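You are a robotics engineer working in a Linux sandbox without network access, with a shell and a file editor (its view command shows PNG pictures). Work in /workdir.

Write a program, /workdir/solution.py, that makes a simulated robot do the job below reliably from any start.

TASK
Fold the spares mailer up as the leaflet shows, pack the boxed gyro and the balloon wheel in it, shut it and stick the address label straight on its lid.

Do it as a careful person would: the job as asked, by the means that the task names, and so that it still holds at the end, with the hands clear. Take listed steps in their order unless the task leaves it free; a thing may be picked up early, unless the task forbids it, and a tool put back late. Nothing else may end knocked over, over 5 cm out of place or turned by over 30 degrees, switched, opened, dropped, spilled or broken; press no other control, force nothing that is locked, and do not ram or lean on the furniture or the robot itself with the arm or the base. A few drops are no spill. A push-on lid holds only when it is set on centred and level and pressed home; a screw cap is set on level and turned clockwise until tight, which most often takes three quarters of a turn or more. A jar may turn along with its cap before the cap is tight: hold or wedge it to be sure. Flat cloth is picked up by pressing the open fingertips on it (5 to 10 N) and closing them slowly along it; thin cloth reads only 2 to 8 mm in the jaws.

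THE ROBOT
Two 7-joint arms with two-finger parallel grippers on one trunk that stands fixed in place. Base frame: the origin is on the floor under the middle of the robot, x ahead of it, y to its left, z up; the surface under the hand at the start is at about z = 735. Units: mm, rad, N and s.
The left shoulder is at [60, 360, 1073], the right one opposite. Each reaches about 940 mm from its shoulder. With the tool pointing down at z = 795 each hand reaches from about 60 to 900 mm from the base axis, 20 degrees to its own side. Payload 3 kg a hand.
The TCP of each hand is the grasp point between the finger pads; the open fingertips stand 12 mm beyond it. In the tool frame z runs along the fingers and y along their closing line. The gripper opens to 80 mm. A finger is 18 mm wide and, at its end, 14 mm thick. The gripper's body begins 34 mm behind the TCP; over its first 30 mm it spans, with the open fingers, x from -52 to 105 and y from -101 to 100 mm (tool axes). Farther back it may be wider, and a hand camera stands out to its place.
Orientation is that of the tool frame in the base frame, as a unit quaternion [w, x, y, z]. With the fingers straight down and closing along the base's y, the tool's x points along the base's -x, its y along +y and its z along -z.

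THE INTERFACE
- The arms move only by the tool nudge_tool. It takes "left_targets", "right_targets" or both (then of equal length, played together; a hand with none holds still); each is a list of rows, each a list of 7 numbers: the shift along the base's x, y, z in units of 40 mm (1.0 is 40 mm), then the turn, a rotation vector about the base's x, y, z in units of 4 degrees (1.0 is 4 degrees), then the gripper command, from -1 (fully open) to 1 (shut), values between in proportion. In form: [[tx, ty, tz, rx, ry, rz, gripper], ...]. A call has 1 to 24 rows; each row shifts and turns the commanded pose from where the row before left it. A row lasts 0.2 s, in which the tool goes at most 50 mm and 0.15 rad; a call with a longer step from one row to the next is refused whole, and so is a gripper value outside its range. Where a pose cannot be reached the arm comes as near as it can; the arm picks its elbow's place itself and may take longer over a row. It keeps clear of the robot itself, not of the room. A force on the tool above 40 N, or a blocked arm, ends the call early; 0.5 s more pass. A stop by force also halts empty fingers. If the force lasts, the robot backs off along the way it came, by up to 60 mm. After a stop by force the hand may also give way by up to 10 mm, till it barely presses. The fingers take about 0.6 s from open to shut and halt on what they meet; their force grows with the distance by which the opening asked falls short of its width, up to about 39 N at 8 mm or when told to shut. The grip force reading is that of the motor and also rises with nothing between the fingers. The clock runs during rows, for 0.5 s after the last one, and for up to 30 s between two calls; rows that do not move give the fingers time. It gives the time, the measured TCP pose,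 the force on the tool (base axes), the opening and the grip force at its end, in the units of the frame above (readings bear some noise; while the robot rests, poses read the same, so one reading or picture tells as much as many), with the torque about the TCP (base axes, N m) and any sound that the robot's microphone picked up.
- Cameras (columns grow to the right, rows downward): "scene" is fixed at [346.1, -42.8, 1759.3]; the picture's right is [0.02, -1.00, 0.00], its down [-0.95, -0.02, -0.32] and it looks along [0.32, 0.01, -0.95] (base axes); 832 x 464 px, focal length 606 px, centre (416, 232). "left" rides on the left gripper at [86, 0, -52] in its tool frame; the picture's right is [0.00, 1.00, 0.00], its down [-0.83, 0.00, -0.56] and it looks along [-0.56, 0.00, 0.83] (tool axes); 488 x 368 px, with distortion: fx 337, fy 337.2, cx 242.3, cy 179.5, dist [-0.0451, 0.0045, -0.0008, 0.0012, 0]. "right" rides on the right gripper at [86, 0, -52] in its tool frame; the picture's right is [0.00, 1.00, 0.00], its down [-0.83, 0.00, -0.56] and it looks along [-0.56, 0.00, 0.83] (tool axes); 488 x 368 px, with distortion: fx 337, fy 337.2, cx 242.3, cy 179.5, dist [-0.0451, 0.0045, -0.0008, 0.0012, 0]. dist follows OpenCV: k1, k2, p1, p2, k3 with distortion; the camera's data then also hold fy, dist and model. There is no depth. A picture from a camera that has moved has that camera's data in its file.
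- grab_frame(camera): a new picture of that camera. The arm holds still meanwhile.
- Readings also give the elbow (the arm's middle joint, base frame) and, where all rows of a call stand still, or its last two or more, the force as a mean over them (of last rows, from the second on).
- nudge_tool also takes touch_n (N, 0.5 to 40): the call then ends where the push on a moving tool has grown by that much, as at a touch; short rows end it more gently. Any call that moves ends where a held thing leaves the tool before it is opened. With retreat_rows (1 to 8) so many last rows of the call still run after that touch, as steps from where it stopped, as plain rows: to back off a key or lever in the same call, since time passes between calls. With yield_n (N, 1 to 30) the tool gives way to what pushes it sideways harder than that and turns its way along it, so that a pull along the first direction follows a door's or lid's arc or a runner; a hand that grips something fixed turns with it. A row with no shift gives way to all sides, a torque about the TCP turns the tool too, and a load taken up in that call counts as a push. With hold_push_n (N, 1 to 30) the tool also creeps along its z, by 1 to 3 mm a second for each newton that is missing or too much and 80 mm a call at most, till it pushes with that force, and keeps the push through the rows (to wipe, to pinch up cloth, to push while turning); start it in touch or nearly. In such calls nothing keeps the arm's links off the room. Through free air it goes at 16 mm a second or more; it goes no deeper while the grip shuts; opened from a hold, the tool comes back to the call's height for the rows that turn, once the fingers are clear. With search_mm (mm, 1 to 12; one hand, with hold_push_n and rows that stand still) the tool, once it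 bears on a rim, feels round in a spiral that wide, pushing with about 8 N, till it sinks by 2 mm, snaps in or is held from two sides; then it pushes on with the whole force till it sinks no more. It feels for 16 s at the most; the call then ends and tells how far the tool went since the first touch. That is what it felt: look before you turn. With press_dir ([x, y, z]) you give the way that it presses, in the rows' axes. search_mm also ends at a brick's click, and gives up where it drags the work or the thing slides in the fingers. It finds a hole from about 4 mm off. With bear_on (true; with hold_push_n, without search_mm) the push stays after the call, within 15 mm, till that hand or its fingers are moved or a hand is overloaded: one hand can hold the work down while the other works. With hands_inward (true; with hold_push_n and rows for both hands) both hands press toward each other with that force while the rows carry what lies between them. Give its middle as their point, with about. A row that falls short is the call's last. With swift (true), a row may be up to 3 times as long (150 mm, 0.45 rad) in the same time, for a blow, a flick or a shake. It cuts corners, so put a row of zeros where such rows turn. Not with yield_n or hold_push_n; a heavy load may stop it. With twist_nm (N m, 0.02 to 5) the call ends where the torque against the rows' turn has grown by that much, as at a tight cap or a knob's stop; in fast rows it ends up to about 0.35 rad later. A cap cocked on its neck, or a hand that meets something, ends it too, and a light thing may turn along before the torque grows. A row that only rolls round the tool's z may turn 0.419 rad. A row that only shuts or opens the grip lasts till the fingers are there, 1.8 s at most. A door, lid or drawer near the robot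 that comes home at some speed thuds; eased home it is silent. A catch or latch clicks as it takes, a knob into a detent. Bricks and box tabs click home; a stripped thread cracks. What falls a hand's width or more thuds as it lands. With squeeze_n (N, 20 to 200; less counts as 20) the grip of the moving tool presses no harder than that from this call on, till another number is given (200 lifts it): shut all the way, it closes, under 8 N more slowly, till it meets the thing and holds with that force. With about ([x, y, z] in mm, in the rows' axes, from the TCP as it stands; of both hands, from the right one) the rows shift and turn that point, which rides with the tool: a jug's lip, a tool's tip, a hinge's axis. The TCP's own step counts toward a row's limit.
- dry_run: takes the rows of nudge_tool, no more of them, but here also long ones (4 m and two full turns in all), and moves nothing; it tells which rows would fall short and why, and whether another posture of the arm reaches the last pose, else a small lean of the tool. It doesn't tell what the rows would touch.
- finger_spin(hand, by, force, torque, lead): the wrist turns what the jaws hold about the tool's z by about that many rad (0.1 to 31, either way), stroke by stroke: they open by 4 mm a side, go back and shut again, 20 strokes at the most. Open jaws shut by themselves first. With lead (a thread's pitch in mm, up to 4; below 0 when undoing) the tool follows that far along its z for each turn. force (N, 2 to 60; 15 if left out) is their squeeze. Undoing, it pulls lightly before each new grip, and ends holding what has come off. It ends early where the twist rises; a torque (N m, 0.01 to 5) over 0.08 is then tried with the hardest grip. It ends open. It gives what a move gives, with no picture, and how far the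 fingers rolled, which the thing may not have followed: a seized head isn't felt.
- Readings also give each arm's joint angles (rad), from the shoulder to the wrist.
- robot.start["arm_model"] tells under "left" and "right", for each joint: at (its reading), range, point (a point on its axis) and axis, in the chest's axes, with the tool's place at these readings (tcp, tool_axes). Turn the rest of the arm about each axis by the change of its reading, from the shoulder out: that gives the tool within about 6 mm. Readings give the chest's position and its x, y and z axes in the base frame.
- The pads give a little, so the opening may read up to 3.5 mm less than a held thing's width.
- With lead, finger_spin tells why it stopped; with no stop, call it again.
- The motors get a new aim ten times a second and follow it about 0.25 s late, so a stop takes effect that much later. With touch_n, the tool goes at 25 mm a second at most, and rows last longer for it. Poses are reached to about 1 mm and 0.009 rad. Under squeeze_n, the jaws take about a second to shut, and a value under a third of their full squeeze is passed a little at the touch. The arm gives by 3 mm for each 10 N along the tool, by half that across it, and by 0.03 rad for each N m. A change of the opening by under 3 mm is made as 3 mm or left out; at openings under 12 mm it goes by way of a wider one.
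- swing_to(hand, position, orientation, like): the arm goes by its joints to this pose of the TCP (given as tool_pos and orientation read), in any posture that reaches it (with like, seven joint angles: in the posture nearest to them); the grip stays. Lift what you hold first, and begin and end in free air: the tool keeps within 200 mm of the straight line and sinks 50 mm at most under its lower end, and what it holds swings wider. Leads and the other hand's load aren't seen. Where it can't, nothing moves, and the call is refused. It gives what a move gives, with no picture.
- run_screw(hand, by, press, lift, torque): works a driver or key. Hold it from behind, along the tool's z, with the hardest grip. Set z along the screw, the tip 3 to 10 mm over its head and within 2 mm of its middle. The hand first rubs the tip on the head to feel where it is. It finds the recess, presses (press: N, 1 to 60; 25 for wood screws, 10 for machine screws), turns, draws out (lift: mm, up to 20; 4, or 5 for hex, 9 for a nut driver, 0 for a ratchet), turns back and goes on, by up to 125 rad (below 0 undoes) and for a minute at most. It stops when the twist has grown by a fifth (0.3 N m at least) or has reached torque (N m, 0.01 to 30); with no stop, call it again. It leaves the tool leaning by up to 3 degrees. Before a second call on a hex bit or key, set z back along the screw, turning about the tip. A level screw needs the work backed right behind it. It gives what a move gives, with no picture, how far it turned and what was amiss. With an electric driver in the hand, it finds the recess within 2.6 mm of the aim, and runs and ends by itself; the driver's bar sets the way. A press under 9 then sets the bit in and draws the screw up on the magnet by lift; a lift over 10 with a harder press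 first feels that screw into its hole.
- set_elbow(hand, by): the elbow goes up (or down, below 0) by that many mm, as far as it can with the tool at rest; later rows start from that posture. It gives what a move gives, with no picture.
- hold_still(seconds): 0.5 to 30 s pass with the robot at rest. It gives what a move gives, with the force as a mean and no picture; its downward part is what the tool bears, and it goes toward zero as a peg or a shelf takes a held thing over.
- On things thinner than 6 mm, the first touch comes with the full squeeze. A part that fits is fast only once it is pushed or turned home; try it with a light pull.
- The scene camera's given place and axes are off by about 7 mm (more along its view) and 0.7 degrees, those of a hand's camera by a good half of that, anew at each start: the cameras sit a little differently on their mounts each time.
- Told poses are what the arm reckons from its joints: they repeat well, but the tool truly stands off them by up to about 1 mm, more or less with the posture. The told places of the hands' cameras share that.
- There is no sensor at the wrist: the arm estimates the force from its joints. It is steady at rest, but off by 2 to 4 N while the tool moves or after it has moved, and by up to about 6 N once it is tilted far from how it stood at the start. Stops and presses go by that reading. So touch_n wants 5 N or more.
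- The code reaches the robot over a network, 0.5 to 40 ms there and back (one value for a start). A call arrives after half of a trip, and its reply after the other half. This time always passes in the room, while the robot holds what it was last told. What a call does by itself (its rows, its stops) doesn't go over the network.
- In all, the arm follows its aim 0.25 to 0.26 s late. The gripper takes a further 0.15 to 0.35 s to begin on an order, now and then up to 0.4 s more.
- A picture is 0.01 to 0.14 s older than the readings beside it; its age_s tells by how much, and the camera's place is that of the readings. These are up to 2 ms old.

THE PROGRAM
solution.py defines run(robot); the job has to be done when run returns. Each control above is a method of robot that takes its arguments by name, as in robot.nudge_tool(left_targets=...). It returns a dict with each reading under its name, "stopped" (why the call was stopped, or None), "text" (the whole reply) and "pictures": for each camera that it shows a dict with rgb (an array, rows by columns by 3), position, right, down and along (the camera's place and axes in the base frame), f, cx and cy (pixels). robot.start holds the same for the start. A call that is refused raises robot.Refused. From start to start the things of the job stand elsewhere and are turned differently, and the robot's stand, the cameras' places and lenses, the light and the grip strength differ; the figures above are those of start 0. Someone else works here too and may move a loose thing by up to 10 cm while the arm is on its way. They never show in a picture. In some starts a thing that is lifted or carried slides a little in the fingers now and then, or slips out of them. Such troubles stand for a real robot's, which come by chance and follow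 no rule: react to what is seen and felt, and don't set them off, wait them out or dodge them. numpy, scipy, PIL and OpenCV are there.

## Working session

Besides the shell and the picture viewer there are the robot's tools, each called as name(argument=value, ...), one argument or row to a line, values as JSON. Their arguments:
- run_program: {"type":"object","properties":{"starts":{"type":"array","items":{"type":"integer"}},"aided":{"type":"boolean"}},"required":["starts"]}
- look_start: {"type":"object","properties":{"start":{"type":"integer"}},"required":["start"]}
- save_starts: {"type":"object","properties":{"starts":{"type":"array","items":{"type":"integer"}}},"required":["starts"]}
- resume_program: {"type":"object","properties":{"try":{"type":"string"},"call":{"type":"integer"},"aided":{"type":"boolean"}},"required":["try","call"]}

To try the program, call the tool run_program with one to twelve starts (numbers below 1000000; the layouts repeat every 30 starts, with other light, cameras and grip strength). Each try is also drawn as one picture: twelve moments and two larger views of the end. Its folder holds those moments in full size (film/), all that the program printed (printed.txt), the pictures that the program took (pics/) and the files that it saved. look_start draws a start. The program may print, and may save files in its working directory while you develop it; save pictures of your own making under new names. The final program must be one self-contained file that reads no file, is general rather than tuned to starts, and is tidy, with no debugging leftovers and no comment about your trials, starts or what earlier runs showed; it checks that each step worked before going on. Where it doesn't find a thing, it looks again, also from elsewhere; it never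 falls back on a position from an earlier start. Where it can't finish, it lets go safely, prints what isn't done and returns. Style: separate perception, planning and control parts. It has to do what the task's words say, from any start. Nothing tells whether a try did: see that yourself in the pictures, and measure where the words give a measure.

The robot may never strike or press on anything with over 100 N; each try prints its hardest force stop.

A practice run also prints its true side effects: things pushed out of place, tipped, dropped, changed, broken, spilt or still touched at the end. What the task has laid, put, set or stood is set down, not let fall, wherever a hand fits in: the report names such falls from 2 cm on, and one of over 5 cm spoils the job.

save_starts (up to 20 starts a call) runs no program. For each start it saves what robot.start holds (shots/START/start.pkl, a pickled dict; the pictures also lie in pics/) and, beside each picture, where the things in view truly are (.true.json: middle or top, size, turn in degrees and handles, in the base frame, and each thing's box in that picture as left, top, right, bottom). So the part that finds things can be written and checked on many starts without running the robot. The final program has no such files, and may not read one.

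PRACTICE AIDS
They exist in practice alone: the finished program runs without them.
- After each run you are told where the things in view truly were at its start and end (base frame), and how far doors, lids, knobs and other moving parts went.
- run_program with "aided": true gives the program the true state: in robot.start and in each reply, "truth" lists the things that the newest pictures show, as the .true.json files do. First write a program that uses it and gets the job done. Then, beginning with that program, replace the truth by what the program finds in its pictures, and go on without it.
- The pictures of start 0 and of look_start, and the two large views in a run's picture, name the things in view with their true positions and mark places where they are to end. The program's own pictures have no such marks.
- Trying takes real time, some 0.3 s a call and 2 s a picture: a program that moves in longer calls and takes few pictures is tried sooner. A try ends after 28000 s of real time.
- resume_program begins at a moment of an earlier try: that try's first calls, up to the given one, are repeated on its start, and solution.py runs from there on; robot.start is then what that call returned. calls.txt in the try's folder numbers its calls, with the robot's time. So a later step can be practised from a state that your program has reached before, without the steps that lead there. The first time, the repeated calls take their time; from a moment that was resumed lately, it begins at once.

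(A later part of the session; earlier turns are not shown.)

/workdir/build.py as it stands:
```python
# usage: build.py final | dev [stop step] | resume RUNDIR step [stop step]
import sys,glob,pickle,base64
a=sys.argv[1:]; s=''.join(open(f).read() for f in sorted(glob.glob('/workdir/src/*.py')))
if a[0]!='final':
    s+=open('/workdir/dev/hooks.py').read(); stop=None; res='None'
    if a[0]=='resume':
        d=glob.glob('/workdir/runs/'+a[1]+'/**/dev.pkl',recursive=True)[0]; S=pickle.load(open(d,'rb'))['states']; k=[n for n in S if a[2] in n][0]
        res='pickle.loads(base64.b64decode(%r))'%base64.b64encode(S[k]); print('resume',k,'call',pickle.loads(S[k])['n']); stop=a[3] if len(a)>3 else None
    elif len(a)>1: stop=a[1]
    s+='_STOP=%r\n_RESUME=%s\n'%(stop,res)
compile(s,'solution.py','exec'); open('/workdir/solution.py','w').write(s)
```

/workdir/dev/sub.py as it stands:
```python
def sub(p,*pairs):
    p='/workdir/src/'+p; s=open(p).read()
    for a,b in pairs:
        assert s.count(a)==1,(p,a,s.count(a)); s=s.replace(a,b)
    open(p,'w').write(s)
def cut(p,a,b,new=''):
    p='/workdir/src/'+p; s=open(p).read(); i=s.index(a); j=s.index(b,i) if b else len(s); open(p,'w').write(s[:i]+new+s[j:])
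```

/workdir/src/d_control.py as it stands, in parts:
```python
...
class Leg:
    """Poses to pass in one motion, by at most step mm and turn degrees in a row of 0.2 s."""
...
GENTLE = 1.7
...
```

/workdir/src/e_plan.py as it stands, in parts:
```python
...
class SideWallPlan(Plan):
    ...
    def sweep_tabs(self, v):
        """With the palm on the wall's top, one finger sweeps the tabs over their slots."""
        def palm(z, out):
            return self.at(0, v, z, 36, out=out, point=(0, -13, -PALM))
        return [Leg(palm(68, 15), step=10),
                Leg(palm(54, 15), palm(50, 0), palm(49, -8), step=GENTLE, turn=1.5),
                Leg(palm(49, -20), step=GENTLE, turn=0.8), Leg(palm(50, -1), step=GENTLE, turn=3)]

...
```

```bash
cd /workdir/dev; python3 - <<'EOF'
from sub import *
sub('e_plan.py',('Leg(palm(49, -20), step=GENTLE, turn=0.8)','Leg(palm(49, -22), step=GENTLE, turn=0.8)'))
EOF
sed -n 1,200p mock.py | cut -c1-260
```

```text
import sys,glob,pickle
sys.path.insert(0,'/workdir/dev')
import model as md, lay
exec(compile(''.join(open(f).read() for f in sorted(glob.glob('/workdir/src/*.py'))),'src','exec'))
np.set_printoptions(precision=1,suppress=True,linewidth=200)
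S=int(sys.argv[1]); T=lay.load(S); start=pickle.load(open(f'/workdir/shots/{S}/start.pkl','rb'))
tr=lambda n:dict(x=T[n]['centre'][0],y=T[n]['centre'][1],yaw=T[n]['yaw']+90)
lab=tr('address label'); board=dict(x=lab['x']-3,y=lab['y']+345,yaw=0)
def where():
    f=sys._getframe()
    while f and not (isinstance(f.f_locals.get('self'),Job) and f.f_code.co_name in cur): f=f.f_back
    return '%s:%d'%(f.f_code.co_name,f.f_lineno-f.f_code.co_firstlineno)
def follow(h,q,P):
    lo,hi=np.array(md.AM[h]['range']).T
    for k in range(8):
        p,Q,ax,pt=md.fk(h,q); e=np.r_[(P.position-p)/1000,Rotation.from_matrix(P.axes@Q.T).as_rotvec()]
        if np.abs(e).max()<1e-4: break
        J=np.r_[np.cross(ax,p-pt).T/1000,ax.T]; q=np.clip(q+J.T@np.linalg.solve(J@J.T+1e-5*np.eye(6),e),lo,hi)
    return q
QQ='q' in sys.argv
W={h:[] for h in HANDS}; LK={h:Linkage(start,h) for h in HANDS}
Arms.bear_down=lambda *a:None
_w=Arms.width; Arms.width=lambda s,h:{"lock_side_wall":9,"crease_wing":5.5,"pinches_card":2}.get(sys._getframe(1).f_code.co_name,_w(s,h))
def shelf(h,q):
    if h=='right': return 999
    return md.shelf_gap(q,board['y'])[0] if md.fk(h,q)[3][:,1].max()>board['y']+400 else 60
    p,Q,ax,pt=md.fk(h,q); Y=board['y']+620; out=[]
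    for c,a,l,r in ((pt[3],ax[3],115,58),(pt[5],ax[5],130,55),(pt[1],ax[1],110,58)):
        if c is pt[1] or np.allclose(c,pt[1]): continue
        out.append(Y-c[1]-l*abs(a[1])-r*math.sqrt(1-a[1]**2))
    out+=[Y-v[:,1].max() for v in md.hand(p,Q,80).values()]
    return min(out)
LAST=[0]; _po=Linkage.posture
def _pp(s,P,sw):
    LAST[0]=_po(s,P,sw); t,r,_=s.forward(LAST[0])
    if abs(r-sw)>1 or np.linalg.norm(t.origin-P.position)>1: print('POSTURE MISSED',where(),sw,r,LAST[0])
    return LAST[0]
Linkage.posture=_pp
class R:
    class Refused(Exception): pass
    def __init__(s): s.start=start; s.r=dict(start); s.r['stopped']=None; s.t=0; s.k=0; s.P={h:Arms(s).aim[h] for h in HANDS}; s.seen=set(); s.q={h:np.array(start[h+'_joint angles'],float) for h in HANDS}
    def put(s,h,P):
        s.P[h]=P; x,y,z,w=Rotation.from_matrix(P.axes).as_quat(); s.r.update({h+'_tool_pos':P.position,h+'_orientation':[w,x,y,z],h+'_gripper_width':max(P.opening,3) if not s.w else s.w})
    w=0
    def check(s):
        H={h:md.hand(P.position,P.axes,P.opening) for h,P in s.P.items()}
        c=md.clear(H['left'],H['right'],6)
        room={'feeder':md.box((lab['x']-21,lab['x']+97),(lab['y']-60,lab['y']+60),(747,822)),'label':md.box((lab['x']-45,lab['x']+45),(lab['y']-33,lab['y']+33),(821,822))}
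        c+=md.clear(H['right'],room,6)
        g=md.arms_gap(s.q['left'],s.q['right']); c+=[g] if g[0]<8 else []
        f=sys._getframe(); 
        while f and not (isinstance(f.f_locals.get('self'),Job) and f.f_code.co_name in cur): f=f.f_back
        if c and f and (f.f_lineno,c[0][1:]) not in s.seen: s.seen.add((f.f_lineno,c[0][1:])); print('   near',f.f_code.co_name,f.f_lineno-f.f_code.co_firstlineno,c[:2])
    def nudge_tool(s,left_targets=None,right_targets=None,**k):
        n=len(left_targets or right_targets); assert n<=24; s.t+=.2*n+.5; s.k+=1
        for i in range(n):
            for h,rows in (('left',left_targets),('right',right_targets)):
                if rows:
                    r=np.array(rows[i]); assert np.linalg.norm(r[:3])*40<=50 and np.radians(np.linalg.norm(r[3:6])*4)<=.15,r
                    P=s.P[h]; s.put(h,Pose(P.position+40*r[:3],Rotation.from_rotvec(np.radians(4*r[3:6])).as_matrix()@P.axes,40-40*r[6]))
                    s.q[h]=q=follow(h,s.q[h],s.P[h]); s.r[h+'_joint angles']=q; lo,hi=np.array(md.AM[h]['range']).T; m=np.minimum(q-lo,hi-q); W[h].append((q[5],LK[h].forward(q)[1],m.min(),m.argmin()+1,s.k,shelf(h,q)))
            if CHECK and (i%3==0 or i==n-1): s.check()
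        if QQ: print(s.k,where(),*[(h[0],np.round(s.q[h],2).tolist(),round(LK[h].forward(s.q[h])[1]),round(shelf(h,s.q[h]))) for h,t in (('left',left_targets),('right',right_targets)) if t])
        return dict(s.r)
    def hold_still(s,seconds): s.t+=seconds; s.k+=1; return dict(s.r)
    def swing_to(s,hand,position,orientation,like):
        w,x,y,z=orientation; s.put(hand,Pose(np.array(position),Rotation.from_quat([x,y,z,w]).as_matrix(),s.P[hand].opening)); s.t+=3; s.q[hand]=np.array(like); s.r[hand+'_joint angles']=s.q[hand]; return dict(s.r)
    def set_elbow(s,hand,by):
        s.q[hand]=LAST[0]; s.r[hand+'_joint angles']=s.q[hand]; s.t+=2; return dict(s.r)
CHECK='c' in sys.argv
cur=[n for n in dir(Job) if n[0]!='_' and n not in('look','look_from','look_around')]
robot=R(); job=Job(robot); truth={MAILER:tr('spares mailer'),BOARD:board,GYRO:tr('boxed gyro'),WHEEL:tr('balloon wheel'),LABEL:lab}
pics=[0]
def View(*a): pics[0]+=1
Arms.shoot=lambda *a:None
def search(shape,views,area,z=0):
    if job.station: v=job.station.local(Frame.of(job.box).origin)[1]; return job.station.moved((0,v*(abs(v)<30),0)).state(),1
    return truth[shape],1
flap_angle=lambda *a:90
lid_gap=lambda *a:0
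stands_upright=lambda *a:True
def find(shape,views,area,z=0):
    if z==CARD: robot.w=0; return {**job.box,'y':job.box['y']-30}
    if shape is LABEL and robot.P['right'].opening<1: return None
    robot.w={GYRO:45,WHEEL:52}.get(shape,0); return truth[shape]
class Fit:
    def __init__(s,shape,guess,spread,*a,**k): s.state=dict(guess); s.error={k:1 for k in spread}
    def support(s,*a): return 1
for name,step in job.steps():
    try: step()
    except Trouble as e: print('TROUBLE',e)
    o=''
    for h in HANDS:
        w=np.array(W[h]); W[h]=[]
        o+=' | %s q6 %5.2f sw %3.0f..%3.0f lim %.2f(%d) %s'%(h[0],w[:,0].min(),w[:,1].min(),w[:,1].max(),w[:,2].min(),w[w[:,2].argmin(),3],'shelf %4.0f'%w[:,5].min() if h=='left' else '') if len(w) else ' |'+' '*48
    print('%-24s t=%3.0f'%(name,robot.t),o)
```

```bash
cd /workdir/dev; sed -i 's/^stands_upright=lambda \*a:True/_su=[0]\ndef stands_upright(*a): _su[0]+=1; return not ("f" in sys.argv and _su[0] in (1,3))/; s/{"lock_side_wall":9,/{"lock_side_wall":9,"sink_tabs":9,/' mock.py; sed -i 's/^Arms.bear_down=lambda \*a:None/Arms.bear_down=lambda *a:None; LOCKED_TOP=99/' mock.py; for s in 3 4 19 0; do echo $s; python3 mock.py $s c f | grep "lock\|near\|TROUBLE\|MISSED"; done
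```

```text
3
locking the right wall   t=241  |                                                 | r q6  0.57 sw  35.. 78 lim 0.27(2) 
   near sink_tabs 7 [(5, 'l6', 'l6')]
locking the left wall    t=375  | l q6  0.27 sw  -3.. 46 lim 0.38(2) shelf   23 |                                                
   near peel_label 16 [(1.5, 'tip+', 'label')]
   near peel_label 18 [(2.1, 'tip+', 'label')]
   near peel_label 20 [(4.7, 'tip+', 'label')]
4
locking the right wall   t=240  |                                                 | r q6  0.55 sw  36.. 79 lim 0.25(2) 
   near sink_tabs 7 [(5, 'l6', 'l6')]
locking the left wall    t=374  | l q6  0.29 sw  -3.. 45 lim 0.50(2) shelf   33 |                                                
   near peel_label 16 [(1.6, 'tip+', 'label')]
   near peel_label 18 [(2.1, 'tip+', 'label')]
   near peel_label 20 [(4.7, 'tip+', 'label')]
19
locking the right wall   t=239  |                                                 | r q6  0.32 sw  45.. 78 lim 0.23(2) 
   near sink_tabs 7 [(5, 'l6', 'l6')]
locking the left wall    t=378  | l q6  0.47 sw  -4.. 42 lim 0.72(2) shelf   60 |                                                
   near peel_label 16 [(1.6, 'tip+', 'label')]
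   near peel_label 18 [(2.1, 'tip+', 'label')]
   near peel_label 20 [(4.7, 'tip+', 'label')]
0
locking the right wall   t=238  |                                                 | r q6  0.46 sw  37.. 78 lim 0.24(2) 
   near sink_tabs 7 [(5, 'l6', 'l6')]
locking the left wall    t=372  | l q6  0.40 sw  -4.. 43 lim 0.66(2) shelf   60 |                                                
   near peel_label 16 [(1.6, 'tip+', 'label')]
   near peel_label 18 [(2.1, 'tip+', 'label')]
   near peel_label 20 [(4.7, 'tip+', 'label')]
```

```bash
cd /workdir/dev; for s in 3 19; do echo $s; python3 mock.py $s c | grep -v "peel_label"; done; cd ..; cat dev/t27.py | head -30
```

```text
3
finding the things       t= 10  | l q6  0.78 sw  -0..  6 lim 0.79(4) shelf   18 | r q6  0.67 sw  -2..  1 lim 0.60(4) 
placing the blank        t= 26  | l q6  0.53 sw  -6..  3 lim 0.06(7) shelf   58 | r q6  0.35 sw  -2..  1 lim 0.47(7) 
raising the back wall    t= 62  | l q6  0.77 sw   3.. 37 lim 0.40(2) shelf   57 | r q6  0.68 sw  -1.. 74 lim 0.30(4) 
creasing the back wall   t= 98  | l q6  0.88 sw   8.. 35 lim 0.53(2) shelf   33 | r q6  0.85 sw  50.. 59 lim 0.32(7) 
raising the front wall   t=115  | l q6  0.54 sw   4.. 10 lim 0.82(4) shelf   35 | r q6  0.87 sw  51.. 60 lim 0.35(4) 
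taking it in the left hand t=122  | l q6  0.64 sw  10.. 20 lim 0.82(4) shelf   53 | r q6  0.98 sw  56.. 57 lim 0.47(4) 
folding the right ears   t=174  |                                                 | r q6  0.67 sw  48.. 81 lim 0.19(2) 
locking the right wall   t=213  |                                                 | r q6  0.69 sw  42.. 65 lim 0.50(2) 
taking it in the right hand t=222  | l q6  0.64 sw  11.. 20 lim 0.73(4) shelf   31 | r q6  1.04 sw  57.. 61 lim 0.47(4) 
folding the left ears    t=275  | l q6  0.28 sw  14.. 42 lim 0.54(7) shelf   29 |                                                
   near sink_tabs 7 [(5, 'l6', 'l6')]
locking the left wall    t=316  | l q6  0.41 sw   8.. 28 lim 0.38(2) shelf   45 |                                                
letting go of the tray   t=331  | l q6  0.73 sw  -4.. 16 lim 0.81(4) shelf   59 | r q6  1.04 sw  54.. 63 lim 0.48(4) 
packing the gyro         t=353  | l q6  0.42 sw -15.. -2 lim 0.74(4) shelf   48 |                                                
packing the wheel        t=370  | l q6  0.39 sw -14.. -5 lim 0.72(4) shelf   58 |                                                
creasing the wings       t=426  | l q6  0.63 sw -12..  9 lim 0.80(4) shelf   50 | r q6  0.84 sw  18.. 75 lim 0.33(2) 
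shutting the lid         t=462  | l q6  0.37 sw  -4..  8 lim 0.70(4) shelf   56 | r q6  0.88 sw  50.. 60 lim 0.53(4) 
peeling the label        t=490  | l q6  0.86 sw  -8..  2 lim 1.05(4) shelf   60 | r q6  0.62 sw  45.. 75 lim 0.32(2) 
sticking the label on    t=544  | l q6  0.73 sw  -9.. 15 lim 0.78(2) shelf   56 | r q6  0.69 sw  72.. 79 lim 0.26(4) 
19
finding the things       t= 10  | l q6  0.68 sw  -2..  3 lim 0.62(4) shelf   60 | r q6  0.74 sw  -0..  3 lim 0.84(4) 
placing the blank        t= 26  | l q6  0.36 sw   1..  3 lim 0.31(7) shelf   60 | r q6  0.49 sw  -7..  1 lim 0.14(7) 
raising the back wall    t= 62  | l q6  0.65 sw   2.. 34 lim 0.66(4) shelf   60 | r q6  0.74 sw  -0.. 68 lim 0.29(7) 
creasing the back wall   t= 98  | l q6  0.77 sw   3.. 33 lim 0.72(2) shelf   60 | r q6  1.07 sw  57.. 63 lim 0.24(7) 
raising the front wall   t=115  | l q6  0.38 sw  -6.. 15 lim 0.47(4) shelf   60 | r q6  1.11 sw  56.. 67 lim 0.45(2) 
taking it in the left hand t=122  | l q6  0.46 sw   6.. 19 lim 0.41(4) shelf   60 | r q6  1.16 sw  65.. 67 lim 0.45(2) 
folding the right ears   t=172  |                                                 | r q6  0.60 sw  45.. 76 lim 0.24(2) 
locking the right wall   t=211  |                                                 | r q6  0.61 sw  48.. 63 lim 0.47(2) 
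taking it in the right hand t=226  | l q6  0.46 sw -31.. 19 lim 0.40(4) shelf   60 | r q6  1.12 sw  57.. 64 lim 0.44(2) 
folding the left ears    t=279  | l q6  0.30 sw  19.. 49 lim 0.56(2) shelf   60 |                                                
   near sink_tabs 7 [(5, 'l6', 'l6')]
locking the left wall    t=320  | l q6  0.51 sw   9.. 33 lim 0.82(2) shelf   60 |                                                
letting go of the tray   t=336  | l q6  0.65 sw  -4.. 15 lim 0.50(4) shelf   60 | r q6  1.12 sw  55.. 64 lim 0.44(2) 
packing the gyro         t=361  | l q6  0.39 sw -17..  0 lim 0.55(4) shelf   60 |                                                
packing the wheel        t=377  | l q6  0.42 sw -19.. -4 lim 0.55(4) shelf   60 |                                                
creasing the wings       t=434  | l q6  0.72 sw -11..  0 lim 0.60(4) shelf   60 | r q6  0.41 sw  19.. 72 lim 0.36(2) 
shutting the lid         t=469  | l q6  0.49 sw  -3..  1 lim 0.47(4) shelf   60 | r q6  1.00 sw  48.. 58 lim 0.64(2) 
peeling the label        t=497  | l q6  0.75 sw  -0..  1 lim 0.64(4) shelf   60 | r q6  0.80 sw  44.. 62 lim 0.40(5) 
sticking the label on    t=552  | l q6  0.43 sw  -1..  7 lim 0.50(4) shelf   60 | r q6  0.83 sw  53.. 72 lim 0.54(2) 
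# palm heights in wall presses
import pickle,sys,re,numpy as np
from scipy.spatial.transform import Rotation
for r in sys.argv[1:]:
    D=pickle.load(open(f'/workdir/runs/{r}/dev.pkl','rb')); L={}; A={}
    for l in open(f'/workdir/runs/{r}/log.txt'):
        m=re.match(r'(\d+) t',l)
        if m: A.update({k:int(v) for k,v in re.findall(r'(\w+)=(-?\d+) ',l.split('|')[0])}); L[int(m.group(1))]=dict(A)
    print(r)
    for c in D['calls']:
        if not c['where'].startswith('lock_side') or c['name']!='nudge_tool': continue
        for h in ('left','right'):
            F=c[h+'_wrist_force']
            if h+'_targets' in c['args'] and c[h+'_gripper_width']>6 and F[2]>7:
                w,x,y,z=c[h+'_orientation']; Q=Rotation.from_quat([x,y,z,w]).as_matrix(); p=np.array(c[h+'_tool_pos'])+Q@(0,0,-34); a=L[c['n']]; k=h[0].upper()
                print('  %d %s z=%.1f F=%s M=%s w=%.0f tilt=%s t=%s i=%s'%(c['n'],h[0],p[2]-748.5,np.round(F).astype(int),np.round(c[h+'_moment'],1),c[h+'_gripper_width'],np.round(np.degrees(Q[:2,2]),1),a.get(k+'t'),a.get(k+'i')))
```

```bash
cd /workdir/dev; grep -n "def arms_gap" -A16 model.py | cut -c1-220; sed 's/^        g=md.arms_gap(s.q\[.left.\],s.q\[.right.\]);/        g=md.arms_gap(s.q["left"],s.q["right"]); (print(where(),g,round(math.degrees(math.asin(s.P["left"].axes[1,2])))) if g[0]<30 else 0);/; s/i%3==0 or/True or/' mock.py > mock2.py; python3 mock2.py 26 c | grep "sink" | awk '{print $2,$NF}' | tr '\n' ' '
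```

```text
112:def arms_gap(ql,qr):
113-    A,B=arm_parts('left',ql),arm_parts('right',qr); hand_=('body','cam','block','cable','grip')
114-    return min((round(gap2(a,b)),i,j) for i,a in A.items() for j,b in B.items() if not(i in hand_ and j in hand_))
115-def shelf_gap(q,by):
116-    A=arm_parts('left',q); S={'up':box((-200,1500),(by+620,by+1000),(1285,1500)),'low':box((-200,1500),(by+620,by+1000),(878,1060))}
117-    return min((round(gap2(a,b)),i,j) for i,a in A.items() for j,b in S.items())
(29, 0 (28, 0 (27, 0 (25, 0 (24, 0 (23, 0 (22, 0 (20, 0 (19, 0 (18, 0 (17, 0 (15, 0 (20, 0 (24, 0 (28, 0 (29, 12 (28, 13 (28, 13 (27, 14 (28, 15 (25, 16 (22, 17 (19, 17 (16, 18 (13, 19 (11, 20 (9, 20 (7, 21 sink_tabs 'l6')] (5, 22 (12, 19 (21, 17 (27, 14 (29, 11 
```

```bash
cd /workdir/dev; python3 - <<'EOF'
from sub import *
sub('e_plan.py',('Leg(palm(49, -22), step=GENTLE, turn=0.8)','Leg(palm(49, -20), step=GENTLE, turn=0.8)'))
EOF
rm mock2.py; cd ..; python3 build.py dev
```

```text
(no output)
```

run_program(
  starts=[7,12,26,2,4,5,6,8,10,11,13,14],
  aided=true,
)

```text
start 7: the program ran to its end; ended at 199 s after 111 calls; force stops 0; side effects: none; picture: runs/072_start7/film.png
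truly, at the start (base frame, mm): spares mailer middle [561.0, -114.0, 748.0], turned -90.0 degrees; boxed gyro middle [707.0, 183.0, 755.0], turned -75.0 degrees; spares mailer inside top [565.0, -114.0, 750.0], turned -90.0 degrees; balloon wheel middle [552.0, 171.0, 755.0], turned -55.0 degrees; address label middle [649.0, -459.0, 822.0], turned -90.0 degrees; spares mailer right front ear middle [477.0, -235.0, 748.0], turned to -0.0 degrees (shut 90.0, open 0.0); spares mailer right wall top middle [562.0, -274.0, 748.0], turned to -0.0 degrees (shut 90.0, open 0.0); spares mailer right outer wall middle [562.0, -242.0, 748.0], turned to 0.0 degrees (shut 90.0, open 0.0); spares mailer right inner wall middle [562.0, -306.0, 748.0], turned to -0.0 degrees (shut 90.0, open 0.0); spares mailer front wall middle [475.0, -115.0, 748.0], turned to 0.0 degrees (shut 90.0, open 0.0); spares mailer left inner wall middle [559.0, 77.0, 748.0], turned to -0.0 degrees (shut 90.0, open 0.0); spares mailer left wall top middle [560.0, 45.0, 748.0], turned to -0.0 degrees (shut 90.0, open 0.0); spares mailer right back ear middle [646.0, -234.0, 748.0], turned to 0.0 degrees (shut 90.0, open 0.0); spares mailer left outer wall middle [560.0, 13.0, 748.0], turned to 0.0 degrees (shut 90.0, open 0.0); spares mailer left back ear middle [644.0, 6.0, 748.0], turned to 0.0 degrees (shut 90.0, open 0.0); spares mailer left front ear middle [476.0, 5.0, 748.0], turned to -0.0 degrees (shut 90.0, open 0.0)
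truly, at the end (base frame, mm): spares mailer middle [572.0, -123.0, 748.0], turned -86.0 degrees; boxed gyro middle [707.0, 182.0, 755.0], turned -75.0 degrees; spares mailer inside top [576.0, -123.0, 750.0], turned -86.0 degrees; balloon wheel middle [552.0, 171.0, 755.0], turned -55.0 degrees; address label middle [649.0, -459.0, 822.0], turned -90.0 degrees; spares mailer left lid wing middle [654.0, -8.0, 855.0], turned to 1.3 degrees (shut 90.0, open 0.0); spares mailer right lid wing middle [671.0, -224.0, 855.0], turned to 0.0 degrees (shut 90.0, open 0.0); spares mailer left front ear middle [488.0, -10.0, 769.0], turned to 0.0 degrees (shut 90.0, open 0.0); spares mailer right front ear middle [506.0, -249.0, 769.0], turned to 0.0 degrees (shut 90.0, open 0.0); spares mailer left inner wall middle [558.0, 68.0, 749.0], turned to 0.1 degrees (shut 90.0, open 0.0); spares mailer left wall top middle [560.0, 36.0, 749.0], turned to 0.3 degrees (shut 90.0, open 0.0); spares mailer right inner wall middle [587.0, -314.0, 749.0], turned to 0.0 degrees (shut 90.0, open 0.0); spares mailer left back ear middle [634.0, -1.0, 775.0], turned to -25.8 degrees (shut 90.0, open 0.0); spares mailer right wall top middle [585.0, -283.0, 749.0], turned to -0.0 degrees (shut 90.0, open 0.0); spares mailer left outer wall middle [563.0, 4.0, 748.0], turned to -0.0 degrees (shut 90.0, open 0.0); spares mailer tuck flap middle [702.0, -113.0, 924.0], turned to -1.3 degrees (shut 90.0, open 0.0)
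truly, parts that move: spares mailer right front ear turns from 90 (shut) to 0 (open) degrees: -0 at the start, -0 to -0 on the way, 0 at the end; spares mailer right wall top turns from 90 (shut) to 0 (open) degrees: -0 at the start, -0 to -0 on the way, -0 at the end; spares mailer right outer wall turns from 90 (shut) to 0 (open) degrees: 0 at the start, 0 to 0.4 on the way, 0.1 at the end; spares mailer right inner wall turns from 90 (shut) to 0 (open) degrees: -0 at the start, -0 to -0 on the way, 0 at the end; spares mailer front wall turns from 90 (shut) to 0 (open) degrees: 0 at the start, 0 to 87.2 on the way, 48.6 at the end; spares mailer left inner wall turns from 90 (shut) to 0 (open) degrees: -0 at the start, -0 to 0.1 on the way, 0.1 at the end; spares mailer left wall top turns from 90 (shut) to 0 (open) degrees: -0 at the start, -0.1 to 0.4 on the way, 0.3 at the end; spares mailer right back ear turns from 90 (shut) to 0 (open) degrees: 0 at the start, -32.9 to 0.1 on the way, -30.2 at the end
Stopped while raising the front wall: the front wall does not come up.
Not done: raising the front wall, taking it in the left hand, folding the right ears, locking the right wall, taking it in the right hand, folding the left ears, locking the left wall, letting go of the tray, packing the gyro, packing the wheel, creasing the wings, shutting the lid, peeling the label, sticking the label on

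start 12: the program ran to its end; ended at 198 s after 111 calls; force stops 0; side effects: none; picture: runs/072_start12/film.png
truly, at the start (base frame, mm): spares mailer middle [561.0, -74.0, 748.0], turned -90.0 degrees; boxed gyro middle [698.0, 294.0, 755.0], turned -172.0 degrees; spares mailer inside top [565.0, -74.0, 750.0], turned -90.0 degrees; balloon wheel middle [502.0, 265.0, 755.0], turned 32.0 degrees; address label middle [649.0, -418.0, 822.0], turned -90.0 degrees; spares mailer right inner wall middle [562.0, -266.0, 748.0], turned to -0.0 degrees (shut 90.0, open 0.0); spares mailer right wall top middle [562.0, -234.0, 748.0], turned to -0.0 degrees (shut 90.0, open 0.0); spares mailer right outer wall middle [562.0, -201.0, 748.0], turned to 0.0 degrees (shut 90.0, open 0.0); spares mailer left inner wall middle [559.0, 118.0, 748.0], turned to -0.0 degrees (shut 90.0, open 0.0); spares mailer right front ear middle [477.0, -194.0, 748.0], turned to -0.0 degrees (shut 90.0, open 0.0); spares mailer right back ear middle [646.0, -193.0, 748.0], turned to 0.0 degrees (shut 90.0, open 0.0); spares mailer left wall top middle [559.0, 86.0, 748.0], turned to -0.0 degrees (shut 90.0, open 0.0); spares mailer left front ear middle [476.0, 45.0, 748.0], turned to -0.0 degrees (shut 90.0, open 0.0); spares mailer left outer wall middle [560.0, 54.0, 748.0], turned to 0.0 degrees (shut 90.0, open 0.0); label feeder middle [687.0, -418.0, 784.0], turned -90.0 degrees; spares mailer right lid wing middle [732.0, -181.0, 748.0], turned to 0.0 degrees (shut 90.0, open 0.0)
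truly, at the end (base frame, mm): spares mailer middle [578.0, -82.0, 748.0], turned -84.0 degrees; boxed gyro middle [698.0, 294.0, 755.0], turned -172.0 degrees; spares mailer inside top [582.0, -81.0, 750.0], turned -84.0 degrees; balloon wheel middle [502.0, 264.0, 755.0], turned 32.0 degrees; address label middle [649.0, -418.0, 822.0], turned -90.0 degrees; spares mailer left lid wing middle [658.0, 35.0, 854.0], turned to 1.3 degrees (shut 90.0, open 0.0); spares mailer right lid wing middle [680.0, -180.0, 854.0], turned to 0.0 degrees (shut 90.0, open 0.0); spares mailer right front ear middle [515.0, -208.0, 769.0], turned to -0.0 degrees (shut 90.0, open 0.0); spares mailer left front ear middle [491.0, 30.0, 769.0], turned to -0.0 degrees (shut 90.0, open 0.0); spares mailer left inner wall middle [559.0, 109.0, 749.0], turned to 0.0 degrees (shut 90.0, open 0.0); spares mailer left wall top middle [562.0, 78.0, 749.0], turned to 0.6 degrees (shut 90.0, open 0.0); spares mailer right inner wall middle [597.0, -272.0, 748.0], turned to 0.0 degrees (shut 90.0, open 0.0); spares mailer right wall top middle [593.0, -241.0, 749.0], turned to -0.1 degrees (shut 90.0, open 0.0); spares mailer left back ear middle [637.0, 42.0, 775.0], turned to -25.7 degrees (shut 90.0, open 0.0); spares mailer left outer wall middle [565.0, 45.0, 748.0], turned to -0.0 degrees (shut 90.0, open 0.0); spares mailer right back ear middle [661.0, -190.0, 774.0], turned to -29.8 degrees (shut 90.0, open 0.0)
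truly, parts that move: spares mailer right inner wall turns from 90 (shut) to 0 (open) degrees: -0 at the start, -0 to 0.1 on the way, 0 at the end; spares mailer right wall top turns from 90 (shut) to 0 (open) degrees: -0 at the start, -0.1 to -0 on the way, -0.1 at the end; spares mailer right outer wall turns from 90 (shut) to 0 (open) degrees: 0 at the start, 0 to 0.4 on the way, 0 at the end; spares mailer left inner wall turns from 90 (shut) to 0 (open) degrees: -0 at the start, -0 to 0.1 on the way, 0 at the end; spares mailer right front ear turns from 90 (shut) to 0 (open) degrees: -0 at the start, -0 to -0 on the way, -0 at the end; spares mailer right back ear turns from 90 (shut) to 0 (open) degrees: 0 at the start, -32.6 to 0.1 on the way, -29.8 at the end; spares mailer left wall top turns from 90 (shut) to 0 (open) degrees: -0 at the start, -0.1 to 0.6 on the way, 0.6 at the end; spares mailer left front ear turns from 90 (shut) to 0 (open) degrees: -0 at the start, -0 to -0 on the way, -0 at the end
Stopped while raising the front wall: the front wall does not come up.
Not done: raising the front wall, taking it in the left hand, folding the right ears, locking the right wall, taking it in the right hand, folding the left ears, locking the left wall, letting go of the tray, packing the gyro, packing the wheel, creasing the wings, shutting the lid, peeling the label, sticking the label on

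start 26: the program ran to its end; ended at 201 s after 111 calls; force stops 0; side effects: none; picture: runs/072_start26/film.png
truly, at the start (base frame, mm): spares mailer middle [570.0, 56.0, 748.0], turned -90.0 degrees; boxed gyro middle [723.0, 313.0, 755.0], turned -8.0 degrees; spares mailer inside top [574.0, 56.0, 750.0], turned -90.0 degrees; balloon wheel middle [552.0, 371.0, 755.0], turned 86.0 degrees; address label middle [658.0, -289.0, 822.0], turned -90.0 degrees; spares mailer right wall top middle [571.0, -104.0, 748.0], turned to -0.0 degrees (shut 90.0, open 0.0); spares mailer right outer wall middle [570.0, -72.0, 748.0], turned to 0.0 degrees (shut 90.0, open 0.0); spares mailer right inner wall middle [571.0, -136.0, 748.0], turned to -0.0 degrees (shut 90.0, open 0.0); spares mailer right front ear middle [486.0, -65.0, 748.0], turned to -0.0 degrees (shut 90.0, open 0.0); spares mailer right back ear middle [655.0, -64.0, 748.0], turned to 0.0 degrees (shut 90.0, open 0.0); spares mailer front wall middle [484.0, 55.0, 748.0], turned to 0.0 degrees (shut 90.0, open 0.0); spares mailer left inner wall middle [568.0, 247.0, 748.0], turned to -0.0 degrees (shut 90.0, open 0.0); spares mailer left wall top middle [569.0, 216.0, 748.0], turned to -0.0 degrees (shut 90.0, open 0.0); spares mailer left front ear middle [485.0, 175.0, 748.0], turned to -0.0 degrees (shut 90.0, open 0.0); spares mailer back wall middle [655.0, 56.0, 748.0], turned to -0.0 degrees (shut 90.0, open 0.0); black project board middle [653.0, 56.0, 741.0], turned -90.0 degrees
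truly, at the end (base frame, mm): spares mailer middle [578.0, 52.0, 748.0], turned -83.0 degrees; boxed gyro middle [723.0, 313.0, 755.0], turned -8.0 degrees; spares mailer inside top [582.0, 52.0, 750.0], turned -83.0 degrees; balloon wheel middle [552.0, 371.0, 755.0], turned 86.0 degrees; address label middle [658.0, -289.0, 822.0], turned -90.0 degrees; spares mailer left lid wing middle [653.0, 170.0, 855.0], turned to 1.3 degrees (shut 90.0, open 0.0); spares mailer right lid wing middle [680.0, -45.0, 855.0], turned to 0.0 degrees (shut 90.0, open 0.0); spares mailer left front ear middle [489.0, 161.0, 768.0], turned to 0.0 degrees (shut 90.0, open 0.0); spares mailer right front ear middle [518.0, -76.0, 768.0], turned to 0.0 degrees (shut 90.0, open 0.0); spares mailer left inner wall middle [555.0, 242.0, 749.0], turned to 0.0 degrees (shut 90.0, open 0.0); spares mailer left wall top middle [559.0, 210.0, 749.0], turned to 0.8 degrees (shut 90.0, open 0.0); spares mailer right inner wall middle [602.0, -138.0, 749.0], turned to 0.0 degrees (shut 90.0, open 0.0); spares mailer left back ear middle [633.0, 177.0, 775.0], turned to -25.6 degrees (shut 90.0, open 0.0); spares mailer right wall top middle [598.0, -107.0, 749.0], turned to -0.1 degrees (shut 90.0, open 0.0); spares mailer left outer wall middle [563.0, 178.0, 749.0], turned to 0.1 degrees (shut 90.0, open 0.0); spares mailer tuck flap middle [706.0, 67.0, 924.0], turned to -1.3 degrees (shut 90.0, open 0.0)
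truly, parts that move: spares mailer right wall top turns from 90 (shut) to 0 (open) degrees: -0 at the start, -0.1 to -0 on the way, -0.1 at the end; spares mailer right outer wall turns from 90 (shut) to 0 (open) degrees: 0 at the start, 0 to 0.2 on the way, 0.1 at the end; spares mailer right inner wall turns from 90 (shut) to 0 (open) degrees: -0 at the start, -0 to -0 on the way, 0 at the end; spares mailer right front ear turns from 90 (shut) to 0 (open) degrees: -0 at the start, -0 to -0 on the way, 0 at the end; spares mailer right back ear turns from 90 (shut) to 0 (open) degrees: 0 at the start, -34 to 0.1 on the way, -31.6 at the end; spares mailer front wall turns from 90 (shut) to 0 (open) degrees: 0 at the start, 0 to 88.3 on the way, 47.9 at the end; spares mailer left inner wall turns from 90 (shut) to 0 (open) degrees: -0 at the start, -0 to -0 on the way, 0 at the end; spares mailer left wall top turns from 90 (shut) to 0 (open) degrees: -0 at the start, -0 to 1 on the way, 0.8 at the end
Stopped while raising the front wall: the front wall does not come up.
Not done: raising the front wall, taking it in the left hand, folding the right ears, locking the right wall, taking it in the right hand, folding the left ears, locking the left wall, letting go of the tray, packing the gyro, packing the wheel, creasing the wings, shutting the lid, peeling the label, sticking the label on

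start 2: the program ran to its end; ended at 698 s after 403 calls; force stops 0; side effects: none; picture: runs/072_start2/film.png
truly, at the start (base frame, mm): spares mailer middle [567.0, -22.0, 748.0], turned -91.0 degrees; boxed gyro middle [705.0, 305.0, 755.0], turned -109.0 degrees; spares mailer inside top [571.0, -22.0, 750.0], turned -91.0 degrees; balloon wheel middle [539.0, 233.0, 755.0], turned 86.0 degrees; address label middle [650.0, -368.0, 822.0], turned -91.0 degrees; spares mailer right inner wall middle [565.0, -214.0, 748.0], turned to -0.0 degrees (shut 90.0, open 0.0); spares mailer right wall top middle [566.0, -182.0, 748.0], turned to -0.0 degrees (shut 90.0, open 0.0); spares mailer right outer wall middle [566.0, -150.0, 748.0], turned to 0.0 degrees (shut 90.0, open 0.0); spares mailer right front ear middle [482.0, -141.0, 748.0], turned to -0.0 degrees (shut 90.0, open 0.0); spares mailer left inner wall middle [569.0, 169.0, 748.0], turned to -0.0 degrees (shut 90.0, open 0.0); label feeder middle [688.0, -368.0, 784.0], turned -91.0 degrees; spares mailer right back ear middle [650.0, -143.0, 748.0], turned to 0.0 degrees (shut 90.0, open 0.0); spares mailer left wall top middle [569.0, 138.0, 748.0], turned to -0.0 degrees (shut 90.0, open 0.0); spares mailer left front ear middle [484.0, 98.0, 748.0], turned to -0.0 degrees (shut 90.0, open 0.0); spares mailer left outer wall middle [568.0, 105.0, 748.0], turned to 0.0 degrees (shut 90.0, open 0.0); spares mailer right lid wing middle [736.0, -132.0, 748.0], turned to 0.0 degrees (shut 90.0, open 0.0)
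truly, at the end (base frame, mm): spares mailer middle [538.0, -18.0, 748.0], turned -89.0 degrees; address label middle [539.0, -38.0, 806.0], turned -89.0 degrees; spares mailer left wall top middle [536.0, 78.0, 806.0], turned to 91.0 degrees (shut 90.0, open 0.0); spares mailer right wall top middle [540.0, -113.0, 807.0], turned to 89.7 degrees (shut 90.0, open 0.0); spares mailer left lid wing middle [537.0, 65.0, 783.0], turned to 103.3 degrees (shut 90.0, open 0.0); spares mailer left outer wall middle [536.0, 81.0, 778.0], turned to 89.5 degrees (shut 90.0, open 0.0); spares mailer right lid wing middle [541.0, -101.0, 783.0], turned to 100.9 degrees (shut 90.0, open 0.0); spares mailer left inner wall middle [536.0, 74.0, 778.0], turned to 88.3 degrees (shut 90.0, open 0.0); spares mailer right outer wall middle [540.0, -116.0, 778.0], turned to 89.5 degrees (shut 90.0, open 0.0); spares mailer right inner wall middle [540.0, -109.0, 778.0], turned to 89.6 degrees (shut 90.0, open 0.0); spares mailer lid middle [539.0, -18.0, 804.0], turned to 91.5 degrees (shut 90.0, open 0.0); spares mailer back wall middle [594.0, -16.0, 778.0], turned to 90.9 degrees (shut 90.0, open 0.0); spares mailer tuck flap middle [484.0, -19.0, 776.0], turned to 88.0 degrees (shut 90.0, open 0.0); spares mailer front wall middle [481.0, -19.0, 777.0], turned to 89.4 degrees (shut 90.0, open 0.0); black project board middle [651.0, -23.0, 741.0], turned -91.0 degrees; label feeder middle [693.0, -368.0, 784.0], turned -91.0 degrees
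truly, parts that move: spares mailer right inner wall turns from 90 (shut) to 0 (open) degrees: -0 at the start, -0 to 135.7 on the way, 89.6 at the end; spares mailer right wall top turns from 90 (shut) to 0 (open) degrees: -0 at the start, -0.1 to 90.5 on the way, 89.7 at the end; spares mailer right outer wall turns from 90 (shut) to 0 (open) degrees: 0 at the start, -0.1 to 90.6 on the way, 89.5 at the end; spares mailer right front ear turns from 90 (shut) to 0 (open) degrees: -0 at the start, -0 to 162.9 on the way, 89.5 at the end; spares mailer left inner wall turns from 90 (shut) to 0 (open) degrees: -0 at the start, -0 to 109.8 on the way, 88.3 at the end; spares mailer right back ear turns from 90 (shut) to 0 (open) degrees: 0 at the start, -33.6 to 160.8 on the way, 89.5 at the end; spares mailer left wall top turns from 90 (shut) to 0 (open) degrees: -0 at the start, -0.1 to 98.7 on the way, 91 at the end; spares mailer left front ear turns from 90 (shut) to 0 (open) degrees: -0 at the start, -0 to 160.2 on the way, 89.7 at the end
The mailer is packed, shut and labelled.

start 4: the program ran to its end; ended at 466 s after 256 calls; force stops 0; side effects: none; picture: runs/072_start4/film.png
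truly, at the start (base frame, mm): spares mailer middle [572.0, -120.0, 748.0], turned -90.0 degrees; boxed gyro middle [691.0, 137.0, 755.0], turned -103.0 degrees; spares mailer inside top [576.0, -120.0, 750.0], turned -90.0 degrees; balloon wheel middle [607.0, 246.0, 755.0], turned -101.0 degrees; address label middle [658.0, -465.0, 822.0], turned -90.0 degrees; spares mailer right front ear middle [488.0, -240.0, 748.0], turned to -0.0 degrees (shut 90.0, open 0.0); spares mailer right wall top middle [572.0, -280.0, 748.0], turned to -0.0 degrees (shut 90.0, open 0.0); spares mailer right inner wall middle [572.0, -312.0, 748.0], turned to -0.0 degrees (shut 90.0, open 0.0); spares mailer right outer wall middle [572.0, -248.0, 748.0], turned to 0.0 degrees (shut 90.0, open 0.0); spares mailer front wall middle [487.0, -120.0, 748.0], turned to 0.0 degrees (shut 90.0, open 0.0); spares mailer right back ear middle [656.0, -240.0, 748.0], turned to 0.0 degrees (shut 90.0, open 0.0); spares mailer left inner wall middle [572.0, 72.0, 748.0], turned to -0.0 degrees (shut 90.0, open 0.0); spares mailer back wall middle [658.0, -120.0, 748.0], turned to -0.0 degrees (shut 90.0, open 0.0); black project board middle [655.0, -120.0, 741.0], turned -90.0 degrees; label feeder middle [696.0, -465.0, 784.0], turned -90.0 degrees; spares mailer left wall top middle [572.0, 40.0, 748.0], turned to -0.0 degrees (shut 90.0, open 0.0)
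truly, at the end (base frame, mm): spares mailer middle [651.0, -197.0, 748.0], turned -90.0 degrees; boxed gyro middle [691.0, 137.0, 755.0], turned -103.0 degrees; spares mailer inside top [655.0, -197.0, 750.0], turned -90.0 degrees; balloon wheel middle [607.0, 246.0, 755.0], turned -101.0 degrees; address label middle [658.0, -465.0, 822.0], turned -90.0 degrees; spares mailer tuck flap middle [758.0, -197.0, 931.0], turned to -1.0 degrees (shut 90.0, open 0.0); spares mailer left lid wing middle [728.0, -89.0, 858.0], turned to 1.0 degrees (shut 90.0, open 0.0); spares mailer lid middle [727.0, -197.0, 857.0], turned to -23.2 degrees (shut 90.0, open 0.0); spares mailer left inner wall middle [651.0, -92.0, 808.0], turned to 58.1 degrees (shut 90.0, open 0.0); spares mailer right lid wing middle [727.0, -305.0, 858.0], turned to 0.0 degrees (shut 90.0, open 0.0); spares mailer right wall top middle [650.0, -292.0, 807.0], turned to 89.9 degrees (shut 90.0, open 0.0); spares mailer left wall top middle [652.0, -63.0, 798.0], turned to 54.9 degrees (shut 90.0, open 0.0); spares mailer left front ear middle [620.0, -102.0, 776.0], turned to 90.8 degrees (shut 90.0, open 0.0); spares mailer left back ear middle [683.0, -102.0, 776.0], turned to 90.6 degrees (shut 90.0, open 0.0); spares mailer left outer wall middle [652.0, -80.0, 771.0], turned to 51.9 degrees (shut 90.0, open 0.0); spares mailer right inner wall middle [650.0, -288.0, 778.0], turned to 89.4 degrees (shut 90.0, open 0.0)
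truly, parts that move: spares mailer right front ear turns from 90 (shut) to 0 (open) degrees: -0 at the start, -0 to 163.3 on the way, 89.5 at the end; spares mailer right wall top turns from 90 (shut) to 0 (open) degrees: -0 at the start, -0.1 to 90.7 on the way, 89.9 at the end; spares mailer right inner wall turns from 90 (shut) to 0 (open) degrees: -0 at the start, -0 to 135.2 on the way, 89.4 at the end; spares mailer right outer wall turns from 90 (shut) to 0 (open) degrees: 0 at the start, 0 to 90.6 on the way, 89.5 at the end; spares mailer front wall turns from 90 (shut) to 0 (open) degrees: 0 at the start, 0 to 91.6 on the way, 90.3 at the end; spares mailer right back ear turns from 90 (shut) to 0 (open) degrees: 0 at the start, -33.1 to 160.4 on the way, 89.5 at the end; spares mailer left inner wall turns from 90 (shut) to 0 (open) degrees: -0 at the start, -0 to 103.9 on the way, 58.1 at the end; spares mailer back wall turns from 90 (shut) to 0 (open) degrees: -0 at the start, -0 to 155.3 on the way, 90.8 at the end
Stopped while locking the left wall: the left wall does not lock.
Not done: locking the left wall, letting go of the tray, packing the gyro, packing the wheel, creasing the wings, shutting the lid, peeling the label, sticking the label on

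start 5: the program ran to its end; ended at 216 s after 112 calls; force stops 0; side effects: none; picture: runs/072_start5/film.png
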